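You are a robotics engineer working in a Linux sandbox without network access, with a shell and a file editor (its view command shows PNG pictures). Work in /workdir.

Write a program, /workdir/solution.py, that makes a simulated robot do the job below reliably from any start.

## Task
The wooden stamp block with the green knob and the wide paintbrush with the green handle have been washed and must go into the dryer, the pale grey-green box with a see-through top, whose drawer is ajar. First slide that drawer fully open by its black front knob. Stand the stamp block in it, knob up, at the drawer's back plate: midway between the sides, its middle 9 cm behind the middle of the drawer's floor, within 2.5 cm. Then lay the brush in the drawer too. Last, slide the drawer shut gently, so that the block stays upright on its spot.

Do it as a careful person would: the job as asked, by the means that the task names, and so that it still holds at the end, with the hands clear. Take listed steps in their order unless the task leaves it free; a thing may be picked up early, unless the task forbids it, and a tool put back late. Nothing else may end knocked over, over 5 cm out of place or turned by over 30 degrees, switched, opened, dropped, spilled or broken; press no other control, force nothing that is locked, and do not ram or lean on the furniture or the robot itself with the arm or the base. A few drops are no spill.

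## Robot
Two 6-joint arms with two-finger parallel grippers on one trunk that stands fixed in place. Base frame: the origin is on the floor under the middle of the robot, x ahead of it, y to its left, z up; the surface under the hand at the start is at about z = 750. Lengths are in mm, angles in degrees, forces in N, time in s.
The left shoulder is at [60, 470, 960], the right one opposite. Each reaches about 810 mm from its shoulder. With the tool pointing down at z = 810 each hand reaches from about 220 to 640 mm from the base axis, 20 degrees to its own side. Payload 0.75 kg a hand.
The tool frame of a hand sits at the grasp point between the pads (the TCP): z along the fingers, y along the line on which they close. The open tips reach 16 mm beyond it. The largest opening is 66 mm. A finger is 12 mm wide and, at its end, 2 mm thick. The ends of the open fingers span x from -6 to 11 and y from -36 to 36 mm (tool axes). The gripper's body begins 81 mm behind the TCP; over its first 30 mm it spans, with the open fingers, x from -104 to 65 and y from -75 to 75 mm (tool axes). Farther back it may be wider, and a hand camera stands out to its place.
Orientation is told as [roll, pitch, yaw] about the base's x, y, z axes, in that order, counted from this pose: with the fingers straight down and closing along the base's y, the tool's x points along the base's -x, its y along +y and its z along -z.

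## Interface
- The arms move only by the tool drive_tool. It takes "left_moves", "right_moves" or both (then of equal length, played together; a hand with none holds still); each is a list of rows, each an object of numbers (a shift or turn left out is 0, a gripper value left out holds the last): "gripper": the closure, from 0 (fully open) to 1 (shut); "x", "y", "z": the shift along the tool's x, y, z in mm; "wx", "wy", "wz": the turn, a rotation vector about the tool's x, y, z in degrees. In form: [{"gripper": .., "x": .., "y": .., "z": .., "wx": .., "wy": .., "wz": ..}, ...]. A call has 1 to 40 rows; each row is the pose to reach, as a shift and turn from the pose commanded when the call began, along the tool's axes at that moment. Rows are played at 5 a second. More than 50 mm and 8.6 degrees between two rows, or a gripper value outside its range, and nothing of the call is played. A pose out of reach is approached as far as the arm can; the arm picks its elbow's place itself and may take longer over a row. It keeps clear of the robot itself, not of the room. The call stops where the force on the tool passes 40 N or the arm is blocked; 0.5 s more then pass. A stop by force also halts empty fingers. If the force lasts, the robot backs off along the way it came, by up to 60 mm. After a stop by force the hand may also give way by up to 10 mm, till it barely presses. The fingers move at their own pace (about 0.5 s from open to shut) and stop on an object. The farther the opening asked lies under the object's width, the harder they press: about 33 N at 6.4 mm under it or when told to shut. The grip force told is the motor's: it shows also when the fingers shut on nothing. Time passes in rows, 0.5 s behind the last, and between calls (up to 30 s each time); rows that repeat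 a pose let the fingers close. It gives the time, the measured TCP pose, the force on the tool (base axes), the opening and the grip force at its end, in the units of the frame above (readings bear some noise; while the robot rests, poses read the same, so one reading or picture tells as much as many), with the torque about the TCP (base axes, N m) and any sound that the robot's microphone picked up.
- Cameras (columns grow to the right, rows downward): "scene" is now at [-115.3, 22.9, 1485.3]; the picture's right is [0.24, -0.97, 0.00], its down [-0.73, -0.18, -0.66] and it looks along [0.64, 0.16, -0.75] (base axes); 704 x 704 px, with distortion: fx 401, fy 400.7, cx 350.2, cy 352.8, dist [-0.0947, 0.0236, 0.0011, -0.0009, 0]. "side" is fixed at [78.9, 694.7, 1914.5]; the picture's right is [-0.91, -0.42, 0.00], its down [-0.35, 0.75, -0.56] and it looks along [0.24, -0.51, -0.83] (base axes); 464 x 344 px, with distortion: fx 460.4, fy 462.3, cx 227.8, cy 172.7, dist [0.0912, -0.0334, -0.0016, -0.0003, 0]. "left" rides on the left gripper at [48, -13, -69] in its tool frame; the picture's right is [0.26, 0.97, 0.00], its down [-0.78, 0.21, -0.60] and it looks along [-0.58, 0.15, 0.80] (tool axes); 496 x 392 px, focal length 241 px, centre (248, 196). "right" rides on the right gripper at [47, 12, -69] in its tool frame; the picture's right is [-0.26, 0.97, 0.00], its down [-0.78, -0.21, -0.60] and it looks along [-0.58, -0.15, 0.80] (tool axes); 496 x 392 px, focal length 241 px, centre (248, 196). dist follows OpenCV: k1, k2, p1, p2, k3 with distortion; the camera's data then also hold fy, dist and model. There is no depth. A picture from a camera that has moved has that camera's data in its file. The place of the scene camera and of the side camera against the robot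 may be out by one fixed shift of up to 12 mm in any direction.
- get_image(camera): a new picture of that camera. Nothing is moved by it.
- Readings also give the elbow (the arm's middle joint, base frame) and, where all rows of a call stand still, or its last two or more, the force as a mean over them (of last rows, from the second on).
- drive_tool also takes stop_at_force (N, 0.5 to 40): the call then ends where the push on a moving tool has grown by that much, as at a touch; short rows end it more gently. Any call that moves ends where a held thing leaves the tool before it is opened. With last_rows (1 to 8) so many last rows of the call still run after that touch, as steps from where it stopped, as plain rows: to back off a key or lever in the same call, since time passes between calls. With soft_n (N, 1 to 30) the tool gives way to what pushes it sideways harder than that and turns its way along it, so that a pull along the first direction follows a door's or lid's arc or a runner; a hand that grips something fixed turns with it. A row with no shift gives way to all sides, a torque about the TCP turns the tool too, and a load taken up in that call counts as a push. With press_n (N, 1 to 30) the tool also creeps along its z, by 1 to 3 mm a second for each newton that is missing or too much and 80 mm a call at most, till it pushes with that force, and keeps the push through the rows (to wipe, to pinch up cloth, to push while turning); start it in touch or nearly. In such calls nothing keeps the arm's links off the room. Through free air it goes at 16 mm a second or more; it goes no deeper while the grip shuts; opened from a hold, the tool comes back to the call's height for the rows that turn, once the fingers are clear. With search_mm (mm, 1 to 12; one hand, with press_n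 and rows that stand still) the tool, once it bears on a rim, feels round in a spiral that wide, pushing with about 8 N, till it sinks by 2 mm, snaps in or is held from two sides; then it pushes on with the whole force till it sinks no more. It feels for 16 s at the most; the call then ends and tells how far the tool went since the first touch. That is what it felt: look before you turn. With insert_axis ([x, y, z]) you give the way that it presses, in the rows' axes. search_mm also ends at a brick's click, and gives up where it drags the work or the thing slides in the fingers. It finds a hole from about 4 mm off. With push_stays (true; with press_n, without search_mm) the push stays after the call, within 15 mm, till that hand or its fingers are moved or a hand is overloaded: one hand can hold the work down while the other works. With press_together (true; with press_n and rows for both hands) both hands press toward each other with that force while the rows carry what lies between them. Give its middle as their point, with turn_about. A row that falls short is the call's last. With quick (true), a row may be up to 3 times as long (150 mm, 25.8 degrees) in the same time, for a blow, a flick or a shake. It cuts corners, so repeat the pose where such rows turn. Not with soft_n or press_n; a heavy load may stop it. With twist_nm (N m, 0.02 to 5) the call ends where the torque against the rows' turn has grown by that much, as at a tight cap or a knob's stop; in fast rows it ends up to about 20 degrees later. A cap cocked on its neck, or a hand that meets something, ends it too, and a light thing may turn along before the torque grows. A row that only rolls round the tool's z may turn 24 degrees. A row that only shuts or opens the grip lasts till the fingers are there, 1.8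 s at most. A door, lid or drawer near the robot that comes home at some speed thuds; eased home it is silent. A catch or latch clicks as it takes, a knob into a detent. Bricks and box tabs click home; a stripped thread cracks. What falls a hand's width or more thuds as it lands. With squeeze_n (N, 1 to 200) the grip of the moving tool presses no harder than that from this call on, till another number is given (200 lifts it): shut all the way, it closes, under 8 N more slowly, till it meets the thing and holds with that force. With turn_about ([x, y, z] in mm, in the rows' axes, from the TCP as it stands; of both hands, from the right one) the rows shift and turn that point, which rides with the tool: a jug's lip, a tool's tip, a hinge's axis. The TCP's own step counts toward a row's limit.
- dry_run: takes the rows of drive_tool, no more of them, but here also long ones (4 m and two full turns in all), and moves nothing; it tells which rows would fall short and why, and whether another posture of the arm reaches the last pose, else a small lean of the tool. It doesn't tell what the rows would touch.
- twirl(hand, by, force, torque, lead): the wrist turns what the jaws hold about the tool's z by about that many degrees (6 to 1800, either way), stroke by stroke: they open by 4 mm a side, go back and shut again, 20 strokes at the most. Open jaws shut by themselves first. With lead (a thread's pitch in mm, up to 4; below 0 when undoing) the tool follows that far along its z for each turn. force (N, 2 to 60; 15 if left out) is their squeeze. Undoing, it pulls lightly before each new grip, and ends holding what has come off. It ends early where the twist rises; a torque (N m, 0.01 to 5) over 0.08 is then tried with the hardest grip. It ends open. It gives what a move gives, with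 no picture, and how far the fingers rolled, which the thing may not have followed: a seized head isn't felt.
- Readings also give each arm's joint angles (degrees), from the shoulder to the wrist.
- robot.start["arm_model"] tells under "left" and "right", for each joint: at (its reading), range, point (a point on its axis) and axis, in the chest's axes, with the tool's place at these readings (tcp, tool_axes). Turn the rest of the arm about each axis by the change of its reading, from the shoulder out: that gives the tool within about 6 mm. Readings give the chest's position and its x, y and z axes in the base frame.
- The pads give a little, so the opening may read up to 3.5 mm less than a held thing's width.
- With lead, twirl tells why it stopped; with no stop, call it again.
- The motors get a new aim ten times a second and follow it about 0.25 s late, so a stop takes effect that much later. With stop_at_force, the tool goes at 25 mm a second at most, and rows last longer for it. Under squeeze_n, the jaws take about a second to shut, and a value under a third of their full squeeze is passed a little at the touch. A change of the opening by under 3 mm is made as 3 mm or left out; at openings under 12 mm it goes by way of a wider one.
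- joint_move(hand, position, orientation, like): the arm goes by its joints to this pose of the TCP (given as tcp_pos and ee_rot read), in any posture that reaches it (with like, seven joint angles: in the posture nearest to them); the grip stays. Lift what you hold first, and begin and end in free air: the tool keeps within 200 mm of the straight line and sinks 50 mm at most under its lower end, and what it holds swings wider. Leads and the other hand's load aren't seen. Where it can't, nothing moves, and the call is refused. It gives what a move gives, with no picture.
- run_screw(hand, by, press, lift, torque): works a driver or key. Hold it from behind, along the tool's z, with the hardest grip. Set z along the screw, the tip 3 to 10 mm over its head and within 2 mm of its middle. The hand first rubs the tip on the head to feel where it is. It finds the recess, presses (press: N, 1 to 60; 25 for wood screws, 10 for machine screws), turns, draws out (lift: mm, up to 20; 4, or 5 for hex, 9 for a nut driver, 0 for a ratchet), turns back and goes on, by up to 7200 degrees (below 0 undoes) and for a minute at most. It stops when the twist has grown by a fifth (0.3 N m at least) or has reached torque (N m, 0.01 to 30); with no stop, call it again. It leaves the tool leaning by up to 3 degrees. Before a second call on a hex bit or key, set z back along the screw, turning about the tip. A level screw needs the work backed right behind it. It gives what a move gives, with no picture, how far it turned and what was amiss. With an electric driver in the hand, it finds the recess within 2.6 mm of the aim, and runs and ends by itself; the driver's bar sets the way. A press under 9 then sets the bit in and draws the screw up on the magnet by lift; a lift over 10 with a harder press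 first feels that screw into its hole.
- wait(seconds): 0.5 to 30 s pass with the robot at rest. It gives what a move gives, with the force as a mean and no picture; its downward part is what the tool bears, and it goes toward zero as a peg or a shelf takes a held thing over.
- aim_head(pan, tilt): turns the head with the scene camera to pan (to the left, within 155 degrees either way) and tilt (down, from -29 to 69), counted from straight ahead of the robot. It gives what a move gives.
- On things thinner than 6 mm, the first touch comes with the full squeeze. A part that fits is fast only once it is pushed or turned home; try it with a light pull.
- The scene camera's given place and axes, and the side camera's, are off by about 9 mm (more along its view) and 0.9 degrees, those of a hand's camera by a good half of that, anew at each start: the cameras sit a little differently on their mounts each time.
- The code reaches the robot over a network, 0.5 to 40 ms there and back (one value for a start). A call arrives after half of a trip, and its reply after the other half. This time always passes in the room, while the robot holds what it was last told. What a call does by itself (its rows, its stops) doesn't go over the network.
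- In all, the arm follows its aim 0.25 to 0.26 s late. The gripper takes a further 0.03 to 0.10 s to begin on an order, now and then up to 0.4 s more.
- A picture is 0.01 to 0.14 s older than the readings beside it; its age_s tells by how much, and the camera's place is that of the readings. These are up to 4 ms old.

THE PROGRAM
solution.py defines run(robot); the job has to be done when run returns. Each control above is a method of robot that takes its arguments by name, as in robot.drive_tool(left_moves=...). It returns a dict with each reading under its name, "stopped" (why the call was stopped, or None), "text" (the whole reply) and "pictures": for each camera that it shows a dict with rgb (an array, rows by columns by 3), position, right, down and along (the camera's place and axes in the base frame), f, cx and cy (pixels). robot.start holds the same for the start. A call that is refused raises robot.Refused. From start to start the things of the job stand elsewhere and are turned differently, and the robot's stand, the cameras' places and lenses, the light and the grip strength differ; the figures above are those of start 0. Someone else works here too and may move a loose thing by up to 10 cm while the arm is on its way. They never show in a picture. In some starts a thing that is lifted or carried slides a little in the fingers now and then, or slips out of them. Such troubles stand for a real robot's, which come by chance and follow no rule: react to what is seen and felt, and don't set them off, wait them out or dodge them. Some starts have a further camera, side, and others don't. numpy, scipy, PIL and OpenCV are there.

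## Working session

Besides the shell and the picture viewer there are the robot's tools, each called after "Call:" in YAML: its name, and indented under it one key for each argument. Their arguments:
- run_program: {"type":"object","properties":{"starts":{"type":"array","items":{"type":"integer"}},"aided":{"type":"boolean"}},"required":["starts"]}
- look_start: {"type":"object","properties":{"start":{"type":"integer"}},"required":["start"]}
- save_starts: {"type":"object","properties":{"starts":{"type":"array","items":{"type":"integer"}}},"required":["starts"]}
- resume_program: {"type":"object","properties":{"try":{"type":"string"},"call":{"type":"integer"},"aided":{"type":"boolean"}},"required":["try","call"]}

Start 0 reads:
time: 0.0
left_tcp_pos: [333.0, 254.2, 1112.4]
left_ee_rot: [0.5, 0.5, -0.2]
left_ft_force: [0.0, 0.4, -0.8]
left_torque: [-0.01, -0.06, -0.03]
left_width: 65.9
left_grip_force: 0.0
left_joint angles: [38.4, -1.0, 0.0, 81.2, -0.1, 100.5, 38.1]
left_elbow: [103.0, 436.0, 1261.1]
right_tcp_pos: [352.1, -39.4, 1032.4]
right_ee_rot: [-0.7, 0.4, 0.0]
right_ft_force: [0.3, 1.6, 0.4]
right_torque: [0.0, 0.02, 0.0]
right_width: 65.9
right_grip_force: 0.0
right_joint angles: [55.8, 38.2, 0.0, 37.8, 0.0, 104.9, 55.8]
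right_elbow: [189.8, -277.9, 1159.0]
chest position: [0.0, 0.0, 960.0]
chest axes: [[1.0, -0.0002, 0.0], [0.0002, 1.0, 0.0], [0.0, 0.0, 1.0]]
head pan, tilt: [14.0, 48.7]
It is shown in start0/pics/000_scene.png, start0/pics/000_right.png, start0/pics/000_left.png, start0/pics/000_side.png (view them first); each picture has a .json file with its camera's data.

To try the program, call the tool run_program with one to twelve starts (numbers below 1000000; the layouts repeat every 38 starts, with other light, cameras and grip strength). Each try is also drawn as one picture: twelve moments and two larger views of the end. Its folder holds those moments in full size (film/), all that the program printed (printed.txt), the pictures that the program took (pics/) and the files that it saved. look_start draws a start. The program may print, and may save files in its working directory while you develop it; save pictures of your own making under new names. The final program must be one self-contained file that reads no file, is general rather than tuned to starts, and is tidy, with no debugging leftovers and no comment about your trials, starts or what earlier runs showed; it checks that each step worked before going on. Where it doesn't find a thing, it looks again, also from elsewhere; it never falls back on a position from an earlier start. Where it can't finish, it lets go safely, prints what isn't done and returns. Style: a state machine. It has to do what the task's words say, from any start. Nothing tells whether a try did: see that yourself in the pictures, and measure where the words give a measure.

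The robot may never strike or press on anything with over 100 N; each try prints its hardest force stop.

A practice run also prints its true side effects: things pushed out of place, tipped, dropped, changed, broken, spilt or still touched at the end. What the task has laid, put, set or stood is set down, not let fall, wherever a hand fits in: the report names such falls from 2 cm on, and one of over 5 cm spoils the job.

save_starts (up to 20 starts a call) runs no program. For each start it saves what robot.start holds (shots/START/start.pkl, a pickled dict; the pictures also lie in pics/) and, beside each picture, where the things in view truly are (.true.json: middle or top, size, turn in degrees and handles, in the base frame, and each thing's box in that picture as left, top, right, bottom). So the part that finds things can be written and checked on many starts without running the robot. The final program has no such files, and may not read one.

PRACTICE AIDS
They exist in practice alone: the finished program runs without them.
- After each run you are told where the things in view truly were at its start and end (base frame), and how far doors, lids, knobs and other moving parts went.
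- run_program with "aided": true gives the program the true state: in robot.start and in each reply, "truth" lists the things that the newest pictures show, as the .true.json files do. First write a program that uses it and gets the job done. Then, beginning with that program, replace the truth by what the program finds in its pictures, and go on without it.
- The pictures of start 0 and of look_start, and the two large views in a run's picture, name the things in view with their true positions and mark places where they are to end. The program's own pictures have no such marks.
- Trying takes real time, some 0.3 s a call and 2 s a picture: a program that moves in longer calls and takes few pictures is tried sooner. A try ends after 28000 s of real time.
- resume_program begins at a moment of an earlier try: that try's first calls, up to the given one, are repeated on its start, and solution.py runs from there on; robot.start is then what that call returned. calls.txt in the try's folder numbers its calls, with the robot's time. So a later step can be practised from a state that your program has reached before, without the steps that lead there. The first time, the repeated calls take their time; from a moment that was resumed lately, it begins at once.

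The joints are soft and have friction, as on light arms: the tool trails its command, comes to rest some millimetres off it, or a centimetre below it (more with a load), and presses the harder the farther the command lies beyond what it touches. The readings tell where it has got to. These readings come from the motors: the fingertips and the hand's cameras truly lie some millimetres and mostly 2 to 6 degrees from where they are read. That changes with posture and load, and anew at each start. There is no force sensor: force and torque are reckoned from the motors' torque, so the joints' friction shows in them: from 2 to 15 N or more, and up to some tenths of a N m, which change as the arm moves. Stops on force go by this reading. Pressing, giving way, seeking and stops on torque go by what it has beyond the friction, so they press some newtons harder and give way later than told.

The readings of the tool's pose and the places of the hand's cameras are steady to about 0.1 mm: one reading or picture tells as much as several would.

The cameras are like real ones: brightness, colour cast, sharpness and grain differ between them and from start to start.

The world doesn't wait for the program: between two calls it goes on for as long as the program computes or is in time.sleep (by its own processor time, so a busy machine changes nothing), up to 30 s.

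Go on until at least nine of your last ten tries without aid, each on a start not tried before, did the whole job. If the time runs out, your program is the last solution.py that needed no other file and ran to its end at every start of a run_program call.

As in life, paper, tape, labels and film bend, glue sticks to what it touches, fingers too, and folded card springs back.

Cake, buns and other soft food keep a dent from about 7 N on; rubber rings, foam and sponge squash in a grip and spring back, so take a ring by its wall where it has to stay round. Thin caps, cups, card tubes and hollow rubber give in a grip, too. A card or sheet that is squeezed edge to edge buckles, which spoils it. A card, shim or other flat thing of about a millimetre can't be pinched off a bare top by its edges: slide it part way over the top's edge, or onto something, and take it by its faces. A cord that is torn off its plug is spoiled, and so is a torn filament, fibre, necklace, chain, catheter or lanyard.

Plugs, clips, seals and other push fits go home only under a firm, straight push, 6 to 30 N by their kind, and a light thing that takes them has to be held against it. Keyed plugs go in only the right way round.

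```bash
cd /workdir; ls -laR . | head -50; nproc; free -g; python3 -c "import numpy, scipy, cv2, PIL, sys; print(sys.version, numpy.__version__, scipy.__version__, cv2.__version__, PIL.__version__)"; pip list 2>/dev/null
```

```text
.:
total 16
drwxr-xr-x  4 agent agent 4096 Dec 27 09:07 .
drwxr-xr-x 22 root  root  4096 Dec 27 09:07 ..
drwxr-xr-x  2 agent agent 4096 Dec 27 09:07 pics
drwxr-xr-x  3 agent agent 4096 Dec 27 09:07 start0

./pics:
total 8
drwxr-xr-x 2 agent agent 4096 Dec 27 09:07 .
drwxr-xr-x 4 agent agent 4096 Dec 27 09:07 ..

./start0:
total 12
drwxr-xr-x 3 agent agent 4096 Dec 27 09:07 .
drwxr-xr-x 4 agent agent 4096 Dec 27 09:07 ..
drwxr-xr-x 2 agent agent 4096 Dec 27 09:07 pics

./start0/pics:
total 1520
drwxr-xr-x 2 agent agent   4096 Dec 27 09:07 .
drwxr-xr-x 3 agent agent   4096 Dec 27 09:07 ..
-rw-r--r-- 1 agent agent    196 Jan  1  1970 000_left.json
-rw-r--r-- 1 agent agent 307221 Jan  1  1970 000_left.png
-rw-r--r-- 1 agent agent    196 Jan  1  1970 000_right.json
-rw-r--r-- 1 agent agent 289195 Jan  1  1970 000_right.png
-rw-r--r-- 1 agent agent    272 Jan  1  1970 000_scene.json
-rw-r--r-- 1 agent agent 624698 Jan  1  1970 000_scene.png
-rw-r--r-- 1 agent agent    276 Jan  1  1970 000_side.json
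-rw-r--r-- 1 agent agent 299344 Jan  1  1970 000_side.png
2
               total        used        free      shared  buff/cache   available
Mem:               3           0           3           0           0           3
Swap:              0           0           0
3.13.15 (main, Aug  5 2026, 12:25:43) [GCC 15.3.0] 2.3.5 1.16.1 4.12.0 12.3.0
```

View /workdir/start0/pics/000_scene.png

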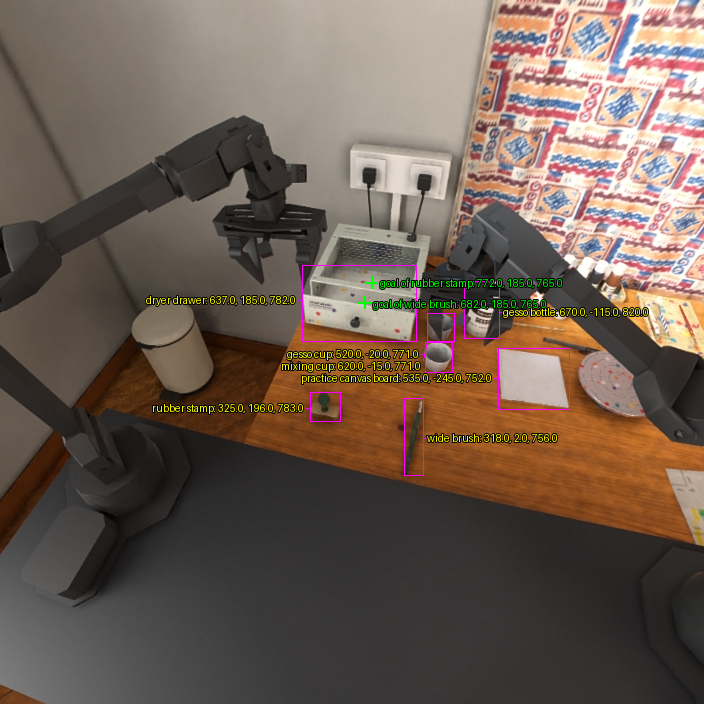

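View /workdir/start0/pics/000_right.png

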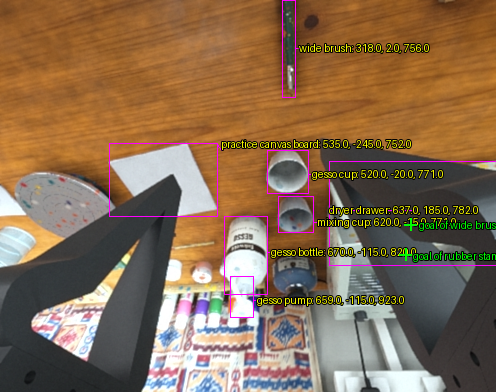

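View /workdir/start0/pics/000_left.png

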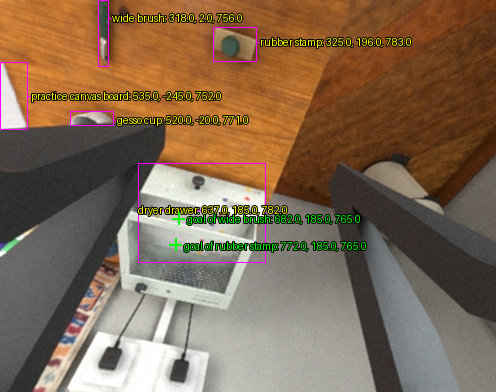

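View /workdir/start0/pics/000_side.png

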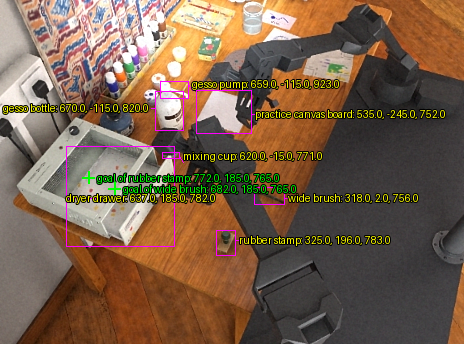

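Call:
save_starts:
  starts: [0,1,2,3,4,5,6,7,8,9,10,11,12,13,14,15,16,17,18,19]

```text
shots/0: start.pkl, pics/000_scene.true.json, pics/000_right.true.json, pics/000_left.true.json, pics/000_side.true.json
shots/1: start.pkl, pics/000_scene.true.json, pics/000_right.true.json, pics/000_left.true.json, pics/000_side.true.json
shots/2: start.pkl, pics/000_scene.true.json, pics/000_right.true.json, pics/000_left.true.json, pics/000_side.true.json
shots/3: start.pkl, pics/000_scene.true.json, pics/000_right.true.json, pics/000_left.true.json, pics/000_side.true.json
shots/4: start.pkl, pics/000_scene.true.json, pics/000_right.true.json, pics/000_left.true.json, pics/000_side.true.json
shots/5: start.pkl, pics/000_scene.true.json, pics/000_right.true.json, pics/000_left.true.json, pics/000_side.true.json
shots/6: start.pkl, pics/000_scene.true.json, pics/000_right.true.json, pics/000_left.true.json, pics/000_side.true.json
shots/7: start.pkl, pics/000_scene.true.json, pics/000_right.true.json, pics/000_left.true.json, pics/000_side.true.json
shots/8: start.pkl, pics/000_scene.true.json, pics/000_right.true.json, pics/000_left.true.json, pics/000_side.true.json
shots/9: start.pkl, pics/000_scene.true.json, pics/000_right.true.json, pics/000_left.true.json, pics/000_side.true.json
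shots/10: start.pkl, pics/000_scene.true.json, pics/000_right.true.json, pics/000_left.true.json, pics/000_side.true.json
shots/11: start.pkl, pics/000_scene.true.json, pics/000_right.true.json, pics/000_left.true.json, pics/000_side.true.json
shots/12: start.pkl, pics/000_scene.true.json, pics/000_right.true.json, pics/000_left.true.json, pics/000_side.true.json
shots/13: start.pkl, pics/000_scene.true.json, pics/000_right.true.json, pics/000_left.true.json, pics/000_side.true.json
shots/14: start.pkl, pics/000_scene.true.json, pics/000_right.true.json, pics/000_left.true.json, pics/000_side.true.json
shots/15: start.pkl, pics/000_scene.true.json, pics/000_right.true.json, pics/000_left.true.json, pics/000_side.true.json
shots/16: start.pkl, pics/000_scene.true.json, pics/000_right.true.json, pics/000_left.true.json, pics/000_side.true.json
shots/17: start.pkl, pics/000_scene.true.json, pics/000_right.true.json, pics/000_left.true.json, pics/000_side.true.json
shots/18: start.pkl, pics/000_scene.true.json, pics/000_right.true.json, pics/000_left.true.json, pics/000_side.true.json
shots/19: start.pkl, pics/000_scene.true.json, pics/000_right.true.json, pics/000_left.true.json, pics/000_side.true.json
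```

```bash
cd /workdir; cat start0/pics/*.json
```

```text
{"position": [285.9, 241.1, 1182.1], "right": [-0.2543, 0.9671, 0.0115], "down": [0.7806, 0.1982, 0.5929], "along": [0.5711, 0.1597, -0.8052], "f": 241.2, "cx": 248.0, "cy": 196.0, "age_s": 0.033}{"position": [304.8, -26.1, 1102.4], "right": [0.2545, 0.967, -0.0114], "down": [0.7803, -0.1983, 0.5931], "along": [0.5714, -0.1599, -0.805], "f": 241.2, "cx": 248.0, "cy": 196.0, "age_s": 0.035}{"position": [-115.3, 22.9, 1485.3], "right": [0.2423, -0.9702, 0.0], "down": [-0.7291, -0.1821, -0.6597], "along": [0.64, 0.1598, -0.7515], "f": 401.0, "cx": 350.2, "cy": 352.8, "fy": 400.7, "dist": [-0.0947, 0.0236, 0.0011, -0.0009, 0], "model": "radial", "age_s": 0.03}{"position": [78.9, 694.7, 1914.5], "right": [-0.9053, -0.4248, 0.0], "down": [-0.3524, 0.7509, -0.5585], "along": [0.2373, -0.5056, -0.8295], "f": 460.4, "cx": 227.8, "cy": 172.7, "fy": 462.3, "dist": [0.0912, -0.0334, -0.0016, -0.0003, 0], "model": "radial", "age_s": 0.043}
```

```bash
cd /workdir; cat shots/0/pics/000_scene.true.json; echo; python3 -c "
import pickle, numpy as np
d=pickle.load(open('shots/0/start.pkl','rb'))
for k,v in d.items():
    if k=='pictures':
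        for c,p in v.items():
            print(c,{a:(b.shape if a=='rgb' else b) for a,b in p.items()})
    else: print(k,':',v)
"; ls shots/0/pics
```

```text
{"time_s": 0.0, "things": [{"name": "dryer drawer", "centre": [637.0, 185.0, 782.0], "handles": [[548.0, 185.0, 808.0]], "moves": "slides", "axis": [-1.0, 0.0, 0.0], "now": 50.0, "shut_open": [0.0, 205.0], "box": [302, 265, 416, 341]}, {"name": "rubber stamp", "centre": [325.0, 196.0, 783.0], "size": [60.0, 28.0, 66.0], "yaw": -90.0, "tilt": 0, "foot_top_z": [750.0, 816.0], "box": [310, 392, 340, 421]}, {"name": "dryer tray", "top": [682.0, 185.0, 765.0], "size": [244.0, 212.0], "yaw": -90.0}, {"name": "wide brush", "centre": [318.0, 2.0, 756.0], "size": [185.0, 12.0, 12.0], "yaw": -2.0, "tilt": 2, "foot_top_z": [747.0, 764.0], "box": [404, 398, 423, 475]}, {"name": "gesso cup", "centre": [520.0, -20.0, 771.0], "size": [64.0, 61.0, 42.0], "yaw": -90.0, "tilt": 0, "foot_top_z": [750.0, 792.0], "box": [425, 342, 452, 372]}, {"name": "gesso pump", "centre": [659.0, -115.0, 923.0], "handles": [[670.0, -115.0, 934.0]], "moves": "slides", "axis": [0.0, 0.0, -1.0], "now": -0.0, "shut_open": [0.0, 13.0]}, {"name": "mixing cup", "centre": [620.0, -15.0, 771.0], "size": [64.0, 61.0, 42.0], "yaw": -90.0, "tilt": 0, "foot_top_z": [750.0, 792.0], "box": [427, 313, 454, 341]}, {"name": "practice canvas board", "centre": [535.0, -245.0, 752.0], "size": [150.0, 150.0, 4.0], "yaw": -86.0, "tilt": 0, "foot_top_z": [750.0, 754.0], "box": [498, 348, 569, 409]}, {"name": "gesso bottle", "centre": [670.0, -115.0, 820.0], "size": [78.0, 78.0, 140.0], "yaw": -90.0, "tilt": 0, "foot_top_z": [750.0, 890.0], "box": [464, 281, 499, 338]}]}
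stopped : None
text : time: 0.0
left_tcp_pos: [333.0, 254.2, 1112.4]
left_ee_rot: [0.5, 0.5, -0.2]
left_ft_force: [0.0, 0.4, -0.8]
left_torque: [-0.01, -0.06, -0.03]
left_width: 65.9
left_grip_force: 0.0
left_joint angles: [38.4, -1.0, 0.0, 81.2, -0.1, 100.5, 38.1]
left_elbow: [103.0, 436.0, 1261.1]
right_tcp_pos: [352.1, -39.4, 1032.4]
right_ee_rot: [-0.7, 0.4, 0.0]
right_ft_force: [0.3, 1.6, 0.4]
right_torque: [0.0, 0.02, 0.0]
right_width: 65.9
right_grip_force: 0.0
right_joint angles: [55.8, 38.2, 0.0, 37.8, 0.0, 104.9, 55.8]
right_elbow: [189.8, -277.9, 1159.0]
chest position: [0.0, 0.0, 960.0]
chest axes: [[1.0, -0.0002, 0.0], [0.0002, 1.0, 0.0], [0.0, 0.0, 1.0]]
head pan, tilt: [14.0, 48.7]
time : 0.0
left_tcp_pos : [333.0, 254.2, 1112.4]
left_ee_rot : [0.5, 0.5, -0.2]
left_ft_force : [0.0, 0.4, -0.8]
left_torque : [-0.01, -0.06, -0.03]
left_width : 65.9
left_grip_force : 0.0
left_joint angles : [38.4, -1.0, 0.0, 81.2, -0.1, 100.5, 38.1]
left_elbow : [103.0, 436.0, 1261.1]
right_tcp_pos : [352.1, -39.4, 1032.4]
right_ee_rot : [-0.7, 0.4, 0.0]
right_ft_force : [0.3, 1.6, 0.4]
right_torque : [0.0, 0.02, 0.0]
right_width : 65.9
right_grip_force : 0.0
right_joint angles : [55.8, 38.2, 0.0, 37.8, 0.0, 104.9, 55.8]
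right_elbow : [189.8, -277.9, 1159.0]
chest position : [0.0, 0.0, 960.0]
chest axes : [[1.0, -0.0002, 0.0], [0.0002, 1.0, 0.0], [0.0, 0.0, 1.0]]
head pan, tilt : [14.0, 48.7]
scene {'position': array([-115.3,   22.9, 1485.3]), 'right': array([ 0.2423, -0.9702,  0.    ]), 'down': array([-0.7291, -0.1821, -0.6597]), 'along': array([ 0.64  ,  0.1598, -0.7515]), 'f': 401.0, 'cx': 350.2, 'cy': 352.8, 'fy': 400.7, 'dist': array([-0.0947,  0.0236,  0.0011, -0.0009,  0.    ]), 'model': 'radial', 'age_s': 0.03, 'rgb': (704, 704, 3)}
right {'position': array([ 304.8,  -26.1, 1102.4]), 'right': array([ 0.2545,  0.967 , -0.0114]), 'down': array([ 0.7803, -0.1983,  0.5931]), 'along': array([ 0.5714, -0.1599, -0.805 ]), 'f': 241.2, 'cx': 248.0, 'cy': 196.0, 'age_s': 0.035, 'rgb': (392, 496, 3)}
left {'position': array([ 285.9,  241.1, 1182.1]), 'right': array([-0.2543,  0.9671,  0.0115]), 'down': array([0.7806, 0.1982, 0.5929]), 'along': array([ 0.5711,  0.1597, -0.8052]), 'f': 241.2, 'cx': 248.0, 'cy': 196.0, 'age_s': 0.033, 'rgb': (392, 496, 3)}
side {'position': array([  78.9,  694.7, 1914.5]), 'right': array([-0.9053, -0.4248,  0.    ]), 'down': array([-0.3524,  0.7509, -0.5585]), 'along': array([ 0.2373, -0.5056, -0.8295]), 'f': 460.4, 'cx': 227.8, 'cy': 172.7, 'fy': 462.3, 'dist': array([ 0.0912, -0.0334, -0.0016, -0.0003,  0.    ]), 'model': 'radial', 'age_s': 0.043, 'rgb': (344, 464, 3)}
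arm_model : {'left': {'at': [38.36, -0.96, 0.0, 81.15, -0.06, 100.5, 38.13], 'range': [[-175.0, 175.0], [-104.0, 70.0], [0.0, 0.0], [2.0, 178.0], [-175.0, 175.0], [-105.0, 126.0], [-175.0, 175.0]], 'point': [[60.0, 470.0, -48.0], [60.0, 470.0, 0.0], [60.0, 470.0, 0.0], [102.7, 436.2, 301.0], [257.3, 313.9, 335.0], [334.5, 252.7, 352.1], [333.6, 253.6, 247.3]], 'axis': [[0.0, 0.0, -1.0], [0.6206, 0.7841, 0.0], [0.0, 0.0, 0.0], [0.6206, 0.7841, 0.0], [-0.7726, 0.6115, -0.1704], [0.6205, 0.7842, 0.001], [0.0088, -0.0083, 0.9999]], 'slides': [False, False, False, False, False, False, False], 'tcp': [332.8, 254.4, 152.4], 'tool_axes': [[-1.0, 0.003, 0.008], [0.0031, 1.0, 0.0082], [-0.008, 0.0083, -0.9999]]}, 'right': {'at': [55.84, 38.17, 0.0, 37.76, 0.03, 104.88, 55.78], 'range': [[-175.0, 175.0], [-104.0, 70.0], [0.0, 0.0], [2.0, 178.0], [-175.0, 175.0], [-105.0, 126.0], [-175.0, 175.0]], 'point': [[60.0, -470.0, -48.1], [60.0, -470.0, 0.0], [60.0, -470.0, 0.0], [190.4, -277.8, 199.0], [299.3, -117.3, 247.7], [353.8, -37.1, 272.0], [352.9, -38.3, 167.3]], 'axis': [[0.0, 0.0, 1.0], [-0.8275, 0.5615, 0.0], [0.0, 0.0, 0.0], [-0.8275, 0.5615, 0.0], [0.5447, 0.8026, 0.2431], [-0.8275, 0.5614, 0.0005], [-0.0084, -0.0115, -0.9999]], 'slides': [False, False, False, False, False, False, False], 'tcp': [352.2, -39.4, 72.3], 'tool_axes': [[-1.0, -0.0004, 0.0076], [-0.0005, 0.9999, -0.0115], [-0.0076, -0.0115, -0.9999]]}}
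000_left.json
000_left.png
000_left.true.json
000_right.json
000_right.png
000_right.true.json
000_scene.json
000_scene.png
000_scene.true.json
000_side.json
000_side.png
000_side.true.json
```

Call:
save_starts:
  starts: [20,21,22,23,24,25,26,27,28,29,30,31,32,33,34,35,36,37]

```text
shots/20: start.pkl, pics/000_scene.true.json, pics/000_right.true.json, pics/000_left.true.json, pics/000_side.true.json
shots/21: start.pkl, pics/000_scene.true.json, pics/000_right.true.json, pics/000_left.true.json, pics/000_side.true.json
shots/22: start.pkl, pics/000_scene.true.json, pics/000_right.true.json, pics/000_left.true.json, pics/000_side.true.json
shots/23: start.pkl, pics/000_scene.true.json, pics/000_right.true.json, pics/000_left.true.json, pics/000_side.true.json
shots/24: start.pkl, pics/000_scene.true.json, pics/000_right.true.json, pics/000_left.true.json, pics/000_side.true.json
shots/25: start.pkl, pics/000_scene.true.json, pics/000_right.true.json, pics/000_left.true.json, pics/000_side.true.json
shots/26: start.pkl, pics/000_scene.true.json, pics/000_right.true.json, pics/000_left.true.json, pics/000_side.true.json
shots/27: start.pkl, pics/000_scene.true.json, pics/000_right.true.json, pics/000_left.true.json, pics/000_side.true.json
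shots/28: start.pkl, pics/000_scene.true.json, pics/000_right.true.json, pics/000_left.true.json, pics/000_side.true.json
shots/29: start.pkl, pics/000_scene.true.json, pics/000_right.true.json, pics/000_left.true.json, pics/000_side.true.json
shots/30: start.pkl, pics/000_scene.true.json, pics/000_right.true.json, pics/000_left.true.json, pics/000_side.true.json
shots/31: start.pkl, pics/000_scene.true.json, pics/000_right.true.json, pics/000_left.true.json, pics/000_side.true.json
shots/32: start.pkl, pics/000_scene.true.json, pics/000_right.true.json, pics/000_left.true.json, pics/000_side.true.json
shots/33: start.pkl, pics/000_scene.true.json, pics/000_right.true.json, pics/000_left.true.json, pics/000_side.true.json
shots/34: start.pkl, pics/000_scene.true.json, pics/000_right.true.json, pics/000_left.true.json, pics/000_side.true.json
shots/35: start.pkl, pics/000_scene.true.json, pics/000_right.true.json, pics/000_left.true.json, pics/000_side.true.json
shots/36: start.pkl, pics/000_scene.true.json, pics/000_right.true.json, pics/000_left.true.json, pics/000_side.true.json
shots/37: start.pkl, pics/000_scene.true.json, pics/000_right.true.json, pics/000_left.true.json, pics/000_side.true.json
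```

```bash
cd /workdir; cat > summ.py <<'E'
import json,pickle,glob,os
for s in sorted(int(x) for x in os.listdir('shots')):
    d=pickle.load(open(f'shots/{s}/start.pkl','rb'))
    T={}
    for f in glob.glob(f'shots/{s}/pics/*.true.json'):
        for t in json.load(open(f))['things']: T[t['name']]=t
    dr=T.get('dryer drawer',{}); st=T.get('rubber stamp',{}); b=T.get('wide brush',{}); tr=T.get('dryer tray',{})
    print(s,'side' in d['pictures'], 'knob',dr.get('handles'),dr.get('axis'),dr.get('now'),dr.get('shut_open'),'tray',tr.get('top'),tr.get('size'),'| stamp',st.get('centre'),st.get('size'),st.get('yaw'),'| brush',b.get('centre'),b.get('size'),b.get('yaw'))
    print('      L',d['left_tcp_pos'],'R',d['right_tcp_pos'],d['head pan, tilt'],d['chest position'],d['pictures']['scene']['position'],d['pictures']['scene']['rgb'].shape, d['pictures']['left']['rgb'].shape,[k for k in T if k not in('dryer drawer','rubber stamp','wide brush','dryer tray')])
E
python3 summ.py
```

```text
0 True knob [[548.0, 185.0, 808.0]] [-1.0, 0.0, 0.0] 50.0 [0.0, 205.0] tray [682.0, 185.0, 765.0] [244.0, 212.0] | stamp [325.0, 196.0, 783.0] [60.0, 28.0, 66.0] -90.0 | brush [318.0, 2.0, 756.0] [185.0, 12.0, 12.0] -2.0
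      L [333.0, 254.2, 1112.4] R [352.1, -39.4, 1032.4] [14.0, 48.7] [0.0, 0.0, 960.0] [-115.3   22.9 1485.3] (704, 704, 3) (392, 496, 3) ['gesso cup', 'gesso pump', 'mixing cup', 'practice canvas board', 'gesso bottle']
1 True knob [[548.0, 185.0, 808.0]] [-1.0, 0.0, 0.0] 50.0 [0.0, 205.0] tray [682.0, 185.0, 765.0] [244.0, 212.0] | stamp [280.0, 177.0, 783.0] [60.0, 28.0, 66.0] -90.0 | brush [281.0, 70.0, 756.0] [185.0, 12.0, 12.0] -26.0
      L [314.6, 276.6, 1130.2] R [289.9, -0.6, 1050.7] [-0.1, 52.6] [0.2, -0.1, 959.9] [-1.1740e+02 -2.0000e-01  1.4791e+03] (704, 704, 3) (392, 496, 3) ['gesso cup', 'gesso pump', 'mixing cup']
2 True knob [[598.0, 135.0, 808.0]] [-1.0, 0.0, 0.0] 50.0 [0.0, 205.0] tray [732.0, 135.0, 765.0] [244.0, 212.0] | stamp [391.0, 161.0, 783.0] [60.0, 28.0, 66.0] -90.0 | brush [281.0, -172.0, 756.0] [185.0, 12.0, 12.0] 98.0
      L [328.7, 258.8, 1109.2] R [338.1, -105.8, 1003.1] [2.2, 50.4] [0.0, 0.1, 960.0] [-114.6    3.5 1482.5] (704, 704, 3) (392, 496, 3) ['gesso cup', 'gesso pump', 'practice canvas board', 'mixing cup', 'gesso bottle']
3 True knob [[548.0, 185.0, 808.0]] [-1.0, 0.0, 0.0] 50.0 [0.0, 205.0] tray [682.0, 185.0, 765.0] [244.0, 212.0] | stamp [318.0, 198.0, 783.0] [60.0, 28.0, 66.0] -90.0 | brush [235.0, 1.0, 756.0] [185.0, 12.0, 12.0] 93.0
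      L [335.3, 249.9, 1041.1] R [349.4, -55.0, 1002.5] [-1.7, 56.8] [0.0, 0.1, 959.9] [-123.3   -2.5 1472.5] (704, 704, 3) (392, 496, 3) ['gesso cup', 'gesso pump', 'mixing cup', 'practice canvas board', 'gesso bottle']
4 True knob [[598.0, 135.0, 808.0]] [-1.0, 0.0, 0.0] 50.0 [0.0, 205.0] tray [732.0, 135.0, 765.0] [244.0, 212.0] | stamp [334.0, 101.0, 783.0] [60.0, 28.0, 66.0] -90.0 | brush [492.0, 99.0, 756.0] [185.0, 12.0, 12.0] 175.0
      L [318.8, 271.5, 1098.7] R [287.2, -36.4, 1045.5] [8.1, 45.5] [0.1, 0.0, 959.8] [-109.7   13.8 1490.6] (704, 704, 3) (392, 496, 3) ['gesso cup']
5 True knob [[548.0, 135.0, 808.0]] [-1.0, 0.0, 0.0] 50.0 [0.0, 205.0] tray [682.0, 135.0, 765.0] [244.0, 212.0] | stamp [339.0, 132.0, 783.0] [60.0, 28.0, 66.0] -90.0 | brush [325.0, -199.0, 756.0] [185.0, 12.0, 12.0] 107.0
      L [350.8, 270.1, 1095.1] R [285.2, -51.6, 1071.4] [4.8, 55.8] [0.0, 0.0, 959.8] [-122.2    7.2 1474. ] (704, 704, 3) (392, 496, 3) ['gesso cup', 'gesso pump']
6 True knob [[498.0, 185.0, 808.0]] [-1.0, 0.0, 0.0] 50.0 [0.0, 205.0] tray [632.0, 185.0, 765.0] [244.0, 212.0] | stamp [248.0, 175.0, 783.0] [60.0, 28.0, 66.0] -90.0 | brush [332.0, -76.0, 756.0] [185.0, 12.0, 12.0] 151.0
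      L [323.4, 342.3, 1102.8] R [286.9, -40.7, 1072.3] [16.2, 52.4] [-0.0, 0.2, 960.0] [-120.7   25.1 1479.3] (704, 704, 3) (392, 496, 3) ['gesso cup', 'gesso pump', 'mixing cup', 'practice canvas board', 'gesso bottle']
7 True knob [[548.0, 135.0, 808.0]] [-1.0, 0.0, 0.0] 50.0 [0.0, 205.0] tray [682.0, 135.0, 765.0] [244.0, 212.0] | stamp [286.0, 169.0, 783.0] [60.0, 28.0, 66.0] -90.0 | brush [448.0, 58.0, 756.0] [185.0, 12.0, 12.0] -131.0
      L [422.2, 347.2, 1052.8] R [289.3, -20.2, 1036.8] [7.6, 55.2] [-0.1, 0.0, 960.0] [-121.8   11.3 1474.9] (704, 704, 3) (392, 496, 3) ['gesso cup', 'gesso pump', 'mixing cup']
8 True knob [[498.0, 185.0, 808.0]] [-1.0, 0.0, 0.0] 50.0 [0.0, 205.0] tray [632.0, 185.0, 765.0] [244.0, 212.0] | stamp [237.0, 211.0, 783.0] [60.0, 28.0, 66.0] -90.0 | brush [281.0, -118.0, 756.0] [185.0, 12.0, 12.0] 57.0
      L [339.7, 299.1, 1105.1] R [350.2, -51.1, 1002.1] [2.7, 52.3] [0.1, 0.1, 960.0] [-117.1    4.3 1479.5] (704, 704, 3) (392, 496, 3) ['gesso cup', 'gesso pump', 'mixing cup', 'gesso bottle', 'practice canvas board', 'mixer power button', 'wheel head', 'stirring stick']
9 True knob [[598.0, 135.0, 808.0]] [-1.0, 0.0, 0.0] 50.0 [0.0, 205.0] tray [732.0, 135.0, 765.0] [244.0, 212.0] | stamp [343.0, 141.0, 783.0] [60.0, 28.0, 66.0] -90.0 | brush [425.0, -167.0, 756.0] [185.0, 12.0, 12.0] 70.0
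      L [281.9, 214.6, 1124.9] R [277.1, -85.6, 1053.5] [7.9, 46.9] [0.1, -0.0, 959.9] [-111.2   13.3 1488.3] (704, 704, 3) (392, 496, 3) ['gesso cup']
10 True knob [[498.0, 185.0, 808.0]] [-1.0, 0.0, 0.0] 50.0 [0.0, 205.0] tray [632.0, 185.0, 765.0] [244.0, 212.0] | stamp [242.0, 173.0, 783.0] [60.0, 28.0, 66.0] -90.0 | brush [312.0, -26.0, 756.0] [185.0, 12.0, 12.0] 138.0
      L [351.8, 327.9, 1092.0] R [289.6, 1.7, 1002.5] [6.0, 55.2] [-0.1, 0.2, 960.0] [-121.5    9.  1475. ] (704, 704, 3) (392, 496, 3) ['gesso cup', 'gesso pump', 'mixing cup', 'gesso bottle', 'practice canvas board']
11 True knob [[498.0, 185.0, 808.0]] [-1.0, 0.0, 0.0] 50.0 [0.0, 205.0] tray [632.0, 185.0, 765.0] [244.0, 212.0] | stamp [237.0, 153.0, 783.0] [60.0, 28.0, 66.0] -90.0 | brush [296.0, -45.0, 756.0] [185.0, 12.0, 12.0] 58.0
      L [307.8, 284.5, 1130.1] R [348.9, -60.5, 1002.5] [9.9, 56.4] [-0.0, 0.0, 960.1] [-123.9   14.6 1473.2] (704, 704, 3) (392, 496, 3) ['gesso cup', 'gesso pump', 'mixing cup', 'gesso bottle', 'practice canvas board', 'mixer power button']
12 True knob [[363.0, 483.0, 808.0]] [-0.71, -0.71, 0.0] 50.0 [0.0, 205.0] tray [457.0, 578.0, 765.0] [244.0, 212.0] | stamp [192.0, 286.0, 783.0] [60.0, 28.0, 66.0] -45.0 | brush [388.0, 100.0, 756.0] [185.0, 12.0, 12.0] 133.0
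      L [300.6, 450.3, 1062.5] R [395.6, -469.3, 1036.1] [28.7, 50.7] [0.2, 0.0, 960.0] [-126.2   44.1 1482. ] (704, 704, 3) (392, 496, 3) ['gesso cup', 'gesso pump', 'mixing cup', 'paint dryer', 'dryer dial', 'gesso bottle']
13 True knob [[498.0, 185.0, 808.0]] [-1.0, 0.0, 0.0] 50.0 [0.0, 205.0] tray [632.0, 185.0, 765.0] [244.0, 212.0] | stamp [265.0, 185.0, 783.0] [60.0, 28.0, 66.0] -90.0 | brush [282.0, -25.0, 756.0] [185.0, 12.0, 12.0] 72.0
      L [281.7, 215.2, 1123.3] R [289.8, 7.7, 1031.5] [8.1, 51.8] [-0.0, 0.0, 960.0] [-117.2   12.8 1480.3] (704, 704, 3) (392, 496, 3) ['gesso cup', 'gesso pump', 'mixing cup', 'gesso bottle', 'practice canvas board']
14 True knob [[548.0, 135.0, 808.0]] [-1.0, 0.0, 0.0] 50.0 [0.0, 205.0] tray [682.0, 135.0, 765.0] [244.0, 212.0] | stamp [282.0, 130.0, 783.0] [60.0, 28.0, 66.0] -90.0 | brush [368.0, -35.0, 756.0] [185.0, 12.0, 12.0] -12.0
      L [342.1, 290.9, 1031.8] R [343.9, -84.2, 1003.1] [15.3, 47.1] [0.0, 0.0, 960.1] [-114.    25.4 1487.8] (704, 704, 3) (392, 496, 3) ['gesso cup', 'gesso pump', 'mixing cup', 'practice canvas board', 'gesso bottle']
15 True knob [[548.0, 135.0, 808.0]] [-1.0, 0.0, 0.0] 50.0 [0.0, 205.0] tray [682.0, 135.0, 765.0] [244.0, 212.0] | stamp [283.0, 124.0, 783.0] [60.0, 28.0, 66.0] -90.0 | brush [468.0, 47.0, 756.0] [185.0, 12.0, 12.0] -179.0
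      L [300.2, 188.4, 1124.2] R [281.8, -68.2, 1081.4] [5.5, 47.0] [0.1, -0.2, 959.9] [-110.9    9.3 1488.1] (704, 704, 3) (392, 496, 3) ['gesso cup', 'gesso pump']
16 True knob [[548.0, 135.0, 808.0]] [-1.0, 0.0, 0.0] 50.0 [0.0, 205.0] tray [682.0, 135.0, 765.0] [244.0, 212.0] | stamp [318.0, 135.0, 783.0] [60.0, 28.0, 66.0] -90.0 | brush [442.0, -38.0, 756.0] [185.0, 12.0, 12.0] -100.0
      L [280.5, 216.1, 1125.9] R [285.9, -48.0, 1053.3] [-6.0, 45.8] [0.1, 0.1, 959.8] [-109.6  -10.2 1490.1] (704, 704, 3) (392, 496, 3) ['gesso cup', 'gesso pump', 'mixing cup']
17 True knob [[598.0, 135.0, 808.0]] [-1.0, 0.0, 0.0] 50.0 [0.0, 205.0] tray [732.0, 135.0, 765.0] [244.0, 212.0] | stamp [382.0, 140.0, 783.0] [60.0, 28.0, 66.0] -90.0 | brush [476.0, 61.0, 756.0] [185.0, 12.0, 12.0] -117.0
      L [441.6, 341.0, 1027.9] R [352.5, -32.9, 1001.9] [1.9, 45.9] [0.1, 0.1, 960.1] [-109.2    3.2 1490. ] (704, 704, 3) (392, 496, 3) ['gesso cup', 'gesso pump', 'mixing cup', 'practice canvas board', 'gesso bottle']
18 True knob [[548.0, 135.0, 808.0]] [-1.0, 0.0, 0.0] 50.0 [0.0, 205.0] tray [682.0, 135.0, 765.0] [244.0, 212.0] | stamp [302.0, 118.0, 783.0] [60.0, 28.0, 66.0] -90.0 | brush [437.0, 89.0, 756.0] [185.0, 12.0, 12.0] 173.0
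      L [401.6, 275.3, 1056.1] R [342.2, -89.0, 1025.5] [-4.1, 44.4] [-0.1, -0.1, 959.8] [-107.8   -7.1 1492.6] (704, 704, 3) (392, 496, 3) ['gesso cup', 'gesso pump', 'mixing cup', 'practice canvas board', 'gesso bottle']
19 True knob [[548.0, 135.0, 808.0]] [-1.0, 0.0, 0.0] 50.0 [0.0, 205.0] tray [682.0, 135.0, 765.0] [244.0, 212.0] | stamp [341.0, 102.0, 783.0] [60.0, 28.0, 66.0] -90.0 | brush [320.0, 0.0, 756.0] [185.0, 12.0, 12.0] -156.0
      L [299.4, 189.2, 1098.8] R [344.5, -80.3, 1003.2] [5.9, 49.1] [-0.0, 0.1, 960.0] [-113.4    9.7 1484.7] (704, 704, 3) (392, 496, 3) ['gesso cup', 'gesso pump', 'mixing cup', 'practice canvas board', 'gesso bottle']
20 True knob [[598.0, 185.0, 808.0]] [-1.0, 0.0, 0.0] 50.0 [0.0, 205.0] tray [732.0, 185.0, 765.0] [244.0, 212.0] | stamp [373.0, 192.0, 783.0] [60.0, 28.0, 66.0] -90.0 | brush [353.0, -119.0, 756.0] [185.0, 12.0, 12.0] 26.0
      L [325.9, 307.7, 1062.4] R [349.5, -57.8, 1002.7] [12.4, 44.3] [-0.1, 0.1, 960.0] [-109.6   21.4 1492.8] (704, 704, 3) (392, 496, 3) ['gesso cup', 'gesso pump', 'practice canvas board', 'mixing cup', 'gesso bottle']
21 True knob [[598.0, 185.0, 808.0]] [-1.0, 0.0, 0.0] 50.0 [0.0, 205.0] tray [732.0, 185.0, 765.0] [244.0, 212.0] | stamp [363.0, 217.0, 783.0] [60.0, 28.0, 66.0] -90.0 | brush [267.0, -46.0, 756.0] [185.0, 12.0, 12.0] -47.0
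      L [341.0, 329.6, 1094.2] R [353.8, -5.6, 1001.0] [2.2, 42.8] [-0.1, -0.0, 959.7] [-105.8    4.  1495.5] (704, 704, 3) (392, 496, 3) ['gesso cup', 'gesso pump', 'mixing cup', 'practice canvas board', 'gesso bottle']
22 True knob [[598.0, 185.0, 808.0]] [-1.0, 0.0, 0.0] 50.0 [0.0, 205.0] tray [732.0, 185.0, 765.0] [244.0, 212.0] | stamp [344.0, 161.0, 783.0] [60.0, 28.0, 66.0] -90.0 | brush [274.0, -107.0, 756.0] [185.0, 12.0, 12.0] 32.0
      L [302.1, 289.5, 1112.0] R [345.9, -76.4, 1002.7] [-2.2, 58.7] [-0.1, -0.0, 960.0] [-126.1   -3.1 1469.9] (704, 704, 3) (392, 496, 3) ['gesso cup', 'gesso pump', 'practice canvas board', 'mixing cup', 'gesso bottle']
23 True knob [[598.0, 185.0, 808.0]] [-1.0, 0.0, 0.0] 50.0 [0.0, 205.0] tray [732.0, 185.0, 765.0] [244.0, 212.0] | stamp [350.0, 200.0, 783.0] [60.0, 28.0, 66.0] -90.0 | brush [300.0, -41.0, 756.0] [185.0, 12.0, 12.0] -21.0
      L [389.0, 314.4, 1082.9] R [352.7, -27.6, 1002.0] [5.8, 56.2] [-0.1, 0.1, 959.9] [-122.8    8.6 1473.5] (704, 704, 3) (392, 496, 3) ['gesso cup', 'gesso pump', 'mixing cup', 'practice canvas board', 'gesso bottle']
24 True knob [[548.0, 135.0, 808.0]] [-1.0, 0.0, 0.0] 50.0 [0.0, 205.0] tray [682.0, 135.0, 765.0] [244.0, 212.0] | stamp [300.0, 150.0, 783.0] [60.0, 28.0, 66.0] -90.0 | brush [244.0, -229.0, 756.0] [185.0, 12.0, 12.0] 91.0
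      L [344.8, 238.4, 1083.3] R [339.7, -99.8, 1002.9] [-7.1, 47.3] [-0.2, -0.1, 960.1] [-111.5  -11.9 1487.7] (704, 704, 3) (392, 496, 3) ['gesso cup', 'gesso pump', 'mixing cup', 'practice canvas board', 'gesso bottle']
25 True knob [[548.0, 135.0, 808.0]] [-1.0, 0.0, 0.0] 50.0 [0.0, 205.0] tray [682.0, 135.0, 765.0] [244.0, 212.0] | stamp [285.0, 118.0, 783.0] [60.0, 28.0, 66.0] -90.0 | brush [314.0, -200.0, 756.0] [185.0, 12.0, 12.0] 142.0
      L [311.5, 169.5, 1076.3] R [337.8, -104.3, 1003.3] [-3.6, 49.9] [-0.0, 0.1, 960.0] [-114.1   -5.8 1483.3] (704, 704, 3) (392, 496, 3) ['gesso cup', 'gesso pump', 'mixing cup', 'practice canvas board', 'gesso bottle']
26 True knob [[548.0, 185.0, 808.0]] [-1.0, 0.0, 0.0] 50.0 [0.0, 205.0] tray [682.0, 185.0, 765.0] [244.0, 212.0] | stamp [327.0, 220.0, 783.0] [60.0, 28.0, 66.0] -90.0 | brush [326.0, 93.0, 756.0] [185.0, 12.0, 12.0] -151.0
      L [382.8, 414.5, 1091.3] R [354.0, -10.1, 1001.9] [2.8, 53.0] [-0.0, -0.1, 959.9] [-118.     4.4 1478.4] (704, 704, 3) (392, 496, 3) ['gesso cup', 'gesso pump', 'mixing cup', 'gesso bottle', 'practice canvas board']
27 True knob [[645.0, 129.0, 808.0]] [-0.71, -0.71, 0.0] 50.0 [0.0, 205.0] tray [740.0, 224.0, 765.0] [244.0, 212.0] | stamp [474.0, -45.0, 783.0] [60.0, 28.0, 66.0] -45.0 | brush [391.0, -74.0, 756.0] [185.0, 12.0, 12.0] -38.0
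      L [342.2, 241.2, 1080.0] R [345.6, -78.4, 1024.0] [8.0, 53.6] [-0.1, 0.0, 960.2] [-119.5   12.3 1477.5] (704, 704, 3) (392, 496, 3) []
28 True knob [[498.0, 185.0, 808.0]] [-1.0, 0.0, 0.0] 50.0 [0.0, 205.0] tray [632.0, 185.0, 765.0] [244.0, 212.0] | stamp [283.0, 208.0, 783.0] [60.0, 28.0, 66.0] -90.0 | brush [306.0, -180.0, 756.0] [185.0, 12.0, 12.0] 86.0
      L [369.8, 285.9, 1096.0] R [287.4, -39.3, 1062.8] [7.6, 44.4] [0.0, -0.1, 960.0] [-108.3   13.2 1492.5] (704, 704, 3) (392, 496, 3) ['gesso cup', 'gesso pump', 'mixing cup', 'practice canvas board', 'gesso bottle']
29 True knob [[548.0, 135.0, 808.0]] [-1.0, 0.0, 0.0] 50.0 [0.0, 205.0] tray [682.0, 135.0, 765.0] [244.0, 212.0] | stamp [283.0, 111.0, 783.0] [60.0, 28.0, 66.0] -90.0 | brush [356.0, -104.0, 756.0] [185.0, 12.0, 12.0] 89.0
      L [386.7, 320.6, 1068.2] R [350.2, -50.4, 1002.8] [-1.9, 40.6] [-0.1, 0.1, 959.9] [-103.7   -3.5 1499.3] (704, 704, 3) (392, 496, 3) ['gesso cup', 'gesso pump', 'mixing cup', 'gesso bottle', 'practice canvas board']
30 True knob [[598.0, 135.0, 808.0]] [-1.0, 0.0, 0.0] 50.0 [0.0, 205.0] tray [732.0, 135.0, 765.0] [244.0, 212.0] | stamp [337.0, 106.0, 783.0] [60.0, 28.0, 66.0] -90.0 | brush [505.0, 35.0, 756.0] [185.0, 12.0, 12.0] 165.0
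      L [298.4, 192.1, 1128.1] R [347.8, -64.9, 1002.7] [2.9, 47.5] [-0.1, 0.1, 960.0] [-111.1    4.9 1487.3] (704, 704, 3) (392, 496, 3) ['gesso cup', 'gesso pump', 'mixing cup', 'practice canvas board', 'gesso bottle']
31 True knob [[548.0, 185.0, 808.0]] [-1.0, 0.0, 0.0] 50.0 [0.0, 205.0] tray [682.0, 185.0, 765.0] [244.0, 212.0] | stamp [286.0, 202.0, 783.0] [60.0, 28.0, 66.0] -90.0 | brush [269.0, -99.0, 756.0] [185.0, 12.0, 12.0] 35.0
      L [365.5, 319.9, 1033.9] R [352.2, -34.2, 1001.9] [1.6, 55.5] [0.1, 0.2, 959.9] [-121.5    2.5 1474.5] (704, 704, 3) (392, 496, 3) ['gesso cup', 'gesso pump', 'mixing cup', 'practice canvas board', 'gesso bottle']
32 True knob [[598.0, 135.0, 808.0]] [-1.0, 0.0, 0.0] 50.0 [0.0, 205.0] tray [732.0, 135.0, 765.0] [244.0, 212.0] | stamp [333.0, 109.0, 783.0] [60.0, 28.0, 66.0] -90.0 | brush [530.0, 137.0, 756.0] [185.0, 12.0, 12.0] -149.0
      L [408.6, 273.6, 1033.7] R [349.3, -58.5, 1029.7] [8.4, 50.3] [-0.1, -0.1, 960.0] [-115.5   13.5 1482.6] (704, 704, 3) (392, 496, 3) ['gesso cup', 'gesso pump', 'mixing cup', 'practice canvas board', 'gesso bottle']
33 True knob [[548.0, 135.0, 808.0]] [-1.0, 0.0, 0.0] 50.0 [0.0, 205.0] tray [682.0, 135.0, 765.0] [244.0, 212.0] | stamp [280.0, 166.0, 783.0] [60.0, 28.0, 66.0] -90.0 | brush [249.0, -24.0, 756.0] [185.0, 12.0, 12.0] 121.0
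      L [286.8, 208.5, 1133.3] R [289.0, -25.3, 1037.6] [-2.1, 45.4] [-0.0, 0.0, 960.0] [-108.6   -3.6 1490.9] (704, 704, 3) (392, 496, 3) ['gesso cup', 'gesso pump', 'mixing cup']
34 True knob [[598.0, 135.0, 808.0]] [-1.0, 0.0, 0.0] 50.0 [0.0, 205.0] tray [732.0, 135.0, 765.0] [244.0, 212.0] | stamp [391.0, 127.0, 783.0] [60.0, 28.0, 66.0] -90.0 | brush [447.0, -186.0, 756.0] [185.0, 12.0, 12.0] 71.0
      L [313.4, 166.3, 1086.0] R [340.6, -95.3, 1002.6] [-5.4, 52.3] [-0.2, 0.0, 959.9] [-117.4   -8.3 1479.4] (704, 704, 3) (392, 496, 3) ['gesso cup', 'gesso pump', 'practice canvas board', 'mixing cup', 'gesso bottle']
35 True knob [[598.0, 135.0, 808.0]] [-1.0, 0.0, 0.0] 50.0 [0.0, 205.0] tray [732.0, 135.0, 765.0] [244.0, 212.0] | stamp [350.0, 150.0, 783.0] [60.0, 28.0, 66.0] -90.0 | brush [538.0, 70.0, 756.0] [185.0, 12.0, 12.0] -118.0
      L [332.4, 254.8, 1060.8] R [352.7, -32.1, 1001.9] [16.4, 40.6] [0.1, -0.1, 960.1] [-107.7   29.1 1499.2] (704, 704, 3) (392, 496, 3) ['gesso cup', 'gesso pump', 'mixing cup', 'practice canvas board', 'gesso bottle']
36 True knob [[575.0, 271.0, 808.0]] [-0.71, -0.71, 0.0] 50.0 [0.0, 205.0] tray [670.0, 366.0, 765.0] [244.0, 212.0] | stamp [423.0, 130.0, 783.0] [60.0, 28.0, 66.0] -45.0 | brush [442.0, -76.0, 756.0] [185.0, 12.0, 12.0] 117.0
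      L [335.1, 347.9, 1045.0] R [289.5, 7.2, 1001.9] [7.1, 54.7] [-0.2, 0.1, 960.1] [-120.8   10.6 1475.8] (704, 704, 3) (392, 496, 3) []
37 True knob [[548.0, 185.0, 808.0]] [-1.0, 0.0, 0.0] 50.0 [0.0, 205.0] tray [682.0, 185.0, 765.0] [244.0, 212.0] | stamp [319.0, 215.0, 783.0] [60.0, 28.0, 66.0] -90.0 | brush [325.0, 64.0, 756.0] [185.0, 12.0, 12.0] 130.0
      L [366.4, 339.2, 1072.7] R [351.3, -44.2, 1001.6] [2.7, 49.7] [0.0, -0.0, 959.9] [-113.8    4.4 1483.6] (704, 704, 3) (392, 496, 3) ['gesso cup', 'gesso pump', 'mixing cup', 'practice canvas board', 'gesso bottle']
```

```bash
cd /workdir; mkdir -p v; cat > mont.py <<'E'
import sys,pickle,numpy as np,cv2
def mont(ims,cols,out,scale=1,labels=None):
    ims=[cv2.resize(i,None,fx=scale,fy=scale,interpolation=cv2.INTER_AREA if scale<1 else cv2.INTER_CUBIC) for i in ims]
    h=max(i.shape[0] for i in ims); w=max(i.shape[1] for i in ims)
    rows=(len(ims)+cols-1)//cols
    M=np.zeros((rows*h,cols*w,3),np.uint8)
    for k,i in enumerate(ims):
        i=i.copy()
        if labels: cv2.putText(i,str(labels[k]),(4,16),cv2.FONT_HERSHEY_SIMPLEX,0.55,(255,255,0),2)
        M[k//cols*h:k//cols*h+i.shape[0],k%cols*w:k%cols*w+i.shape[1]]=i
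    cv2.imwrite(out,M[...,::-1])
def load(s): return pickle.load(open(f'/workdir/shots/{s}/start.pkl','rb'))
E
python3 -c "
from mont import *
S=[1,4,12,27,32,36]
mont([load(s)['pictures']['scene']['rgb'] for s in S],3,'v/a.png',0.9,S)
"
```

```text
(no output)
```

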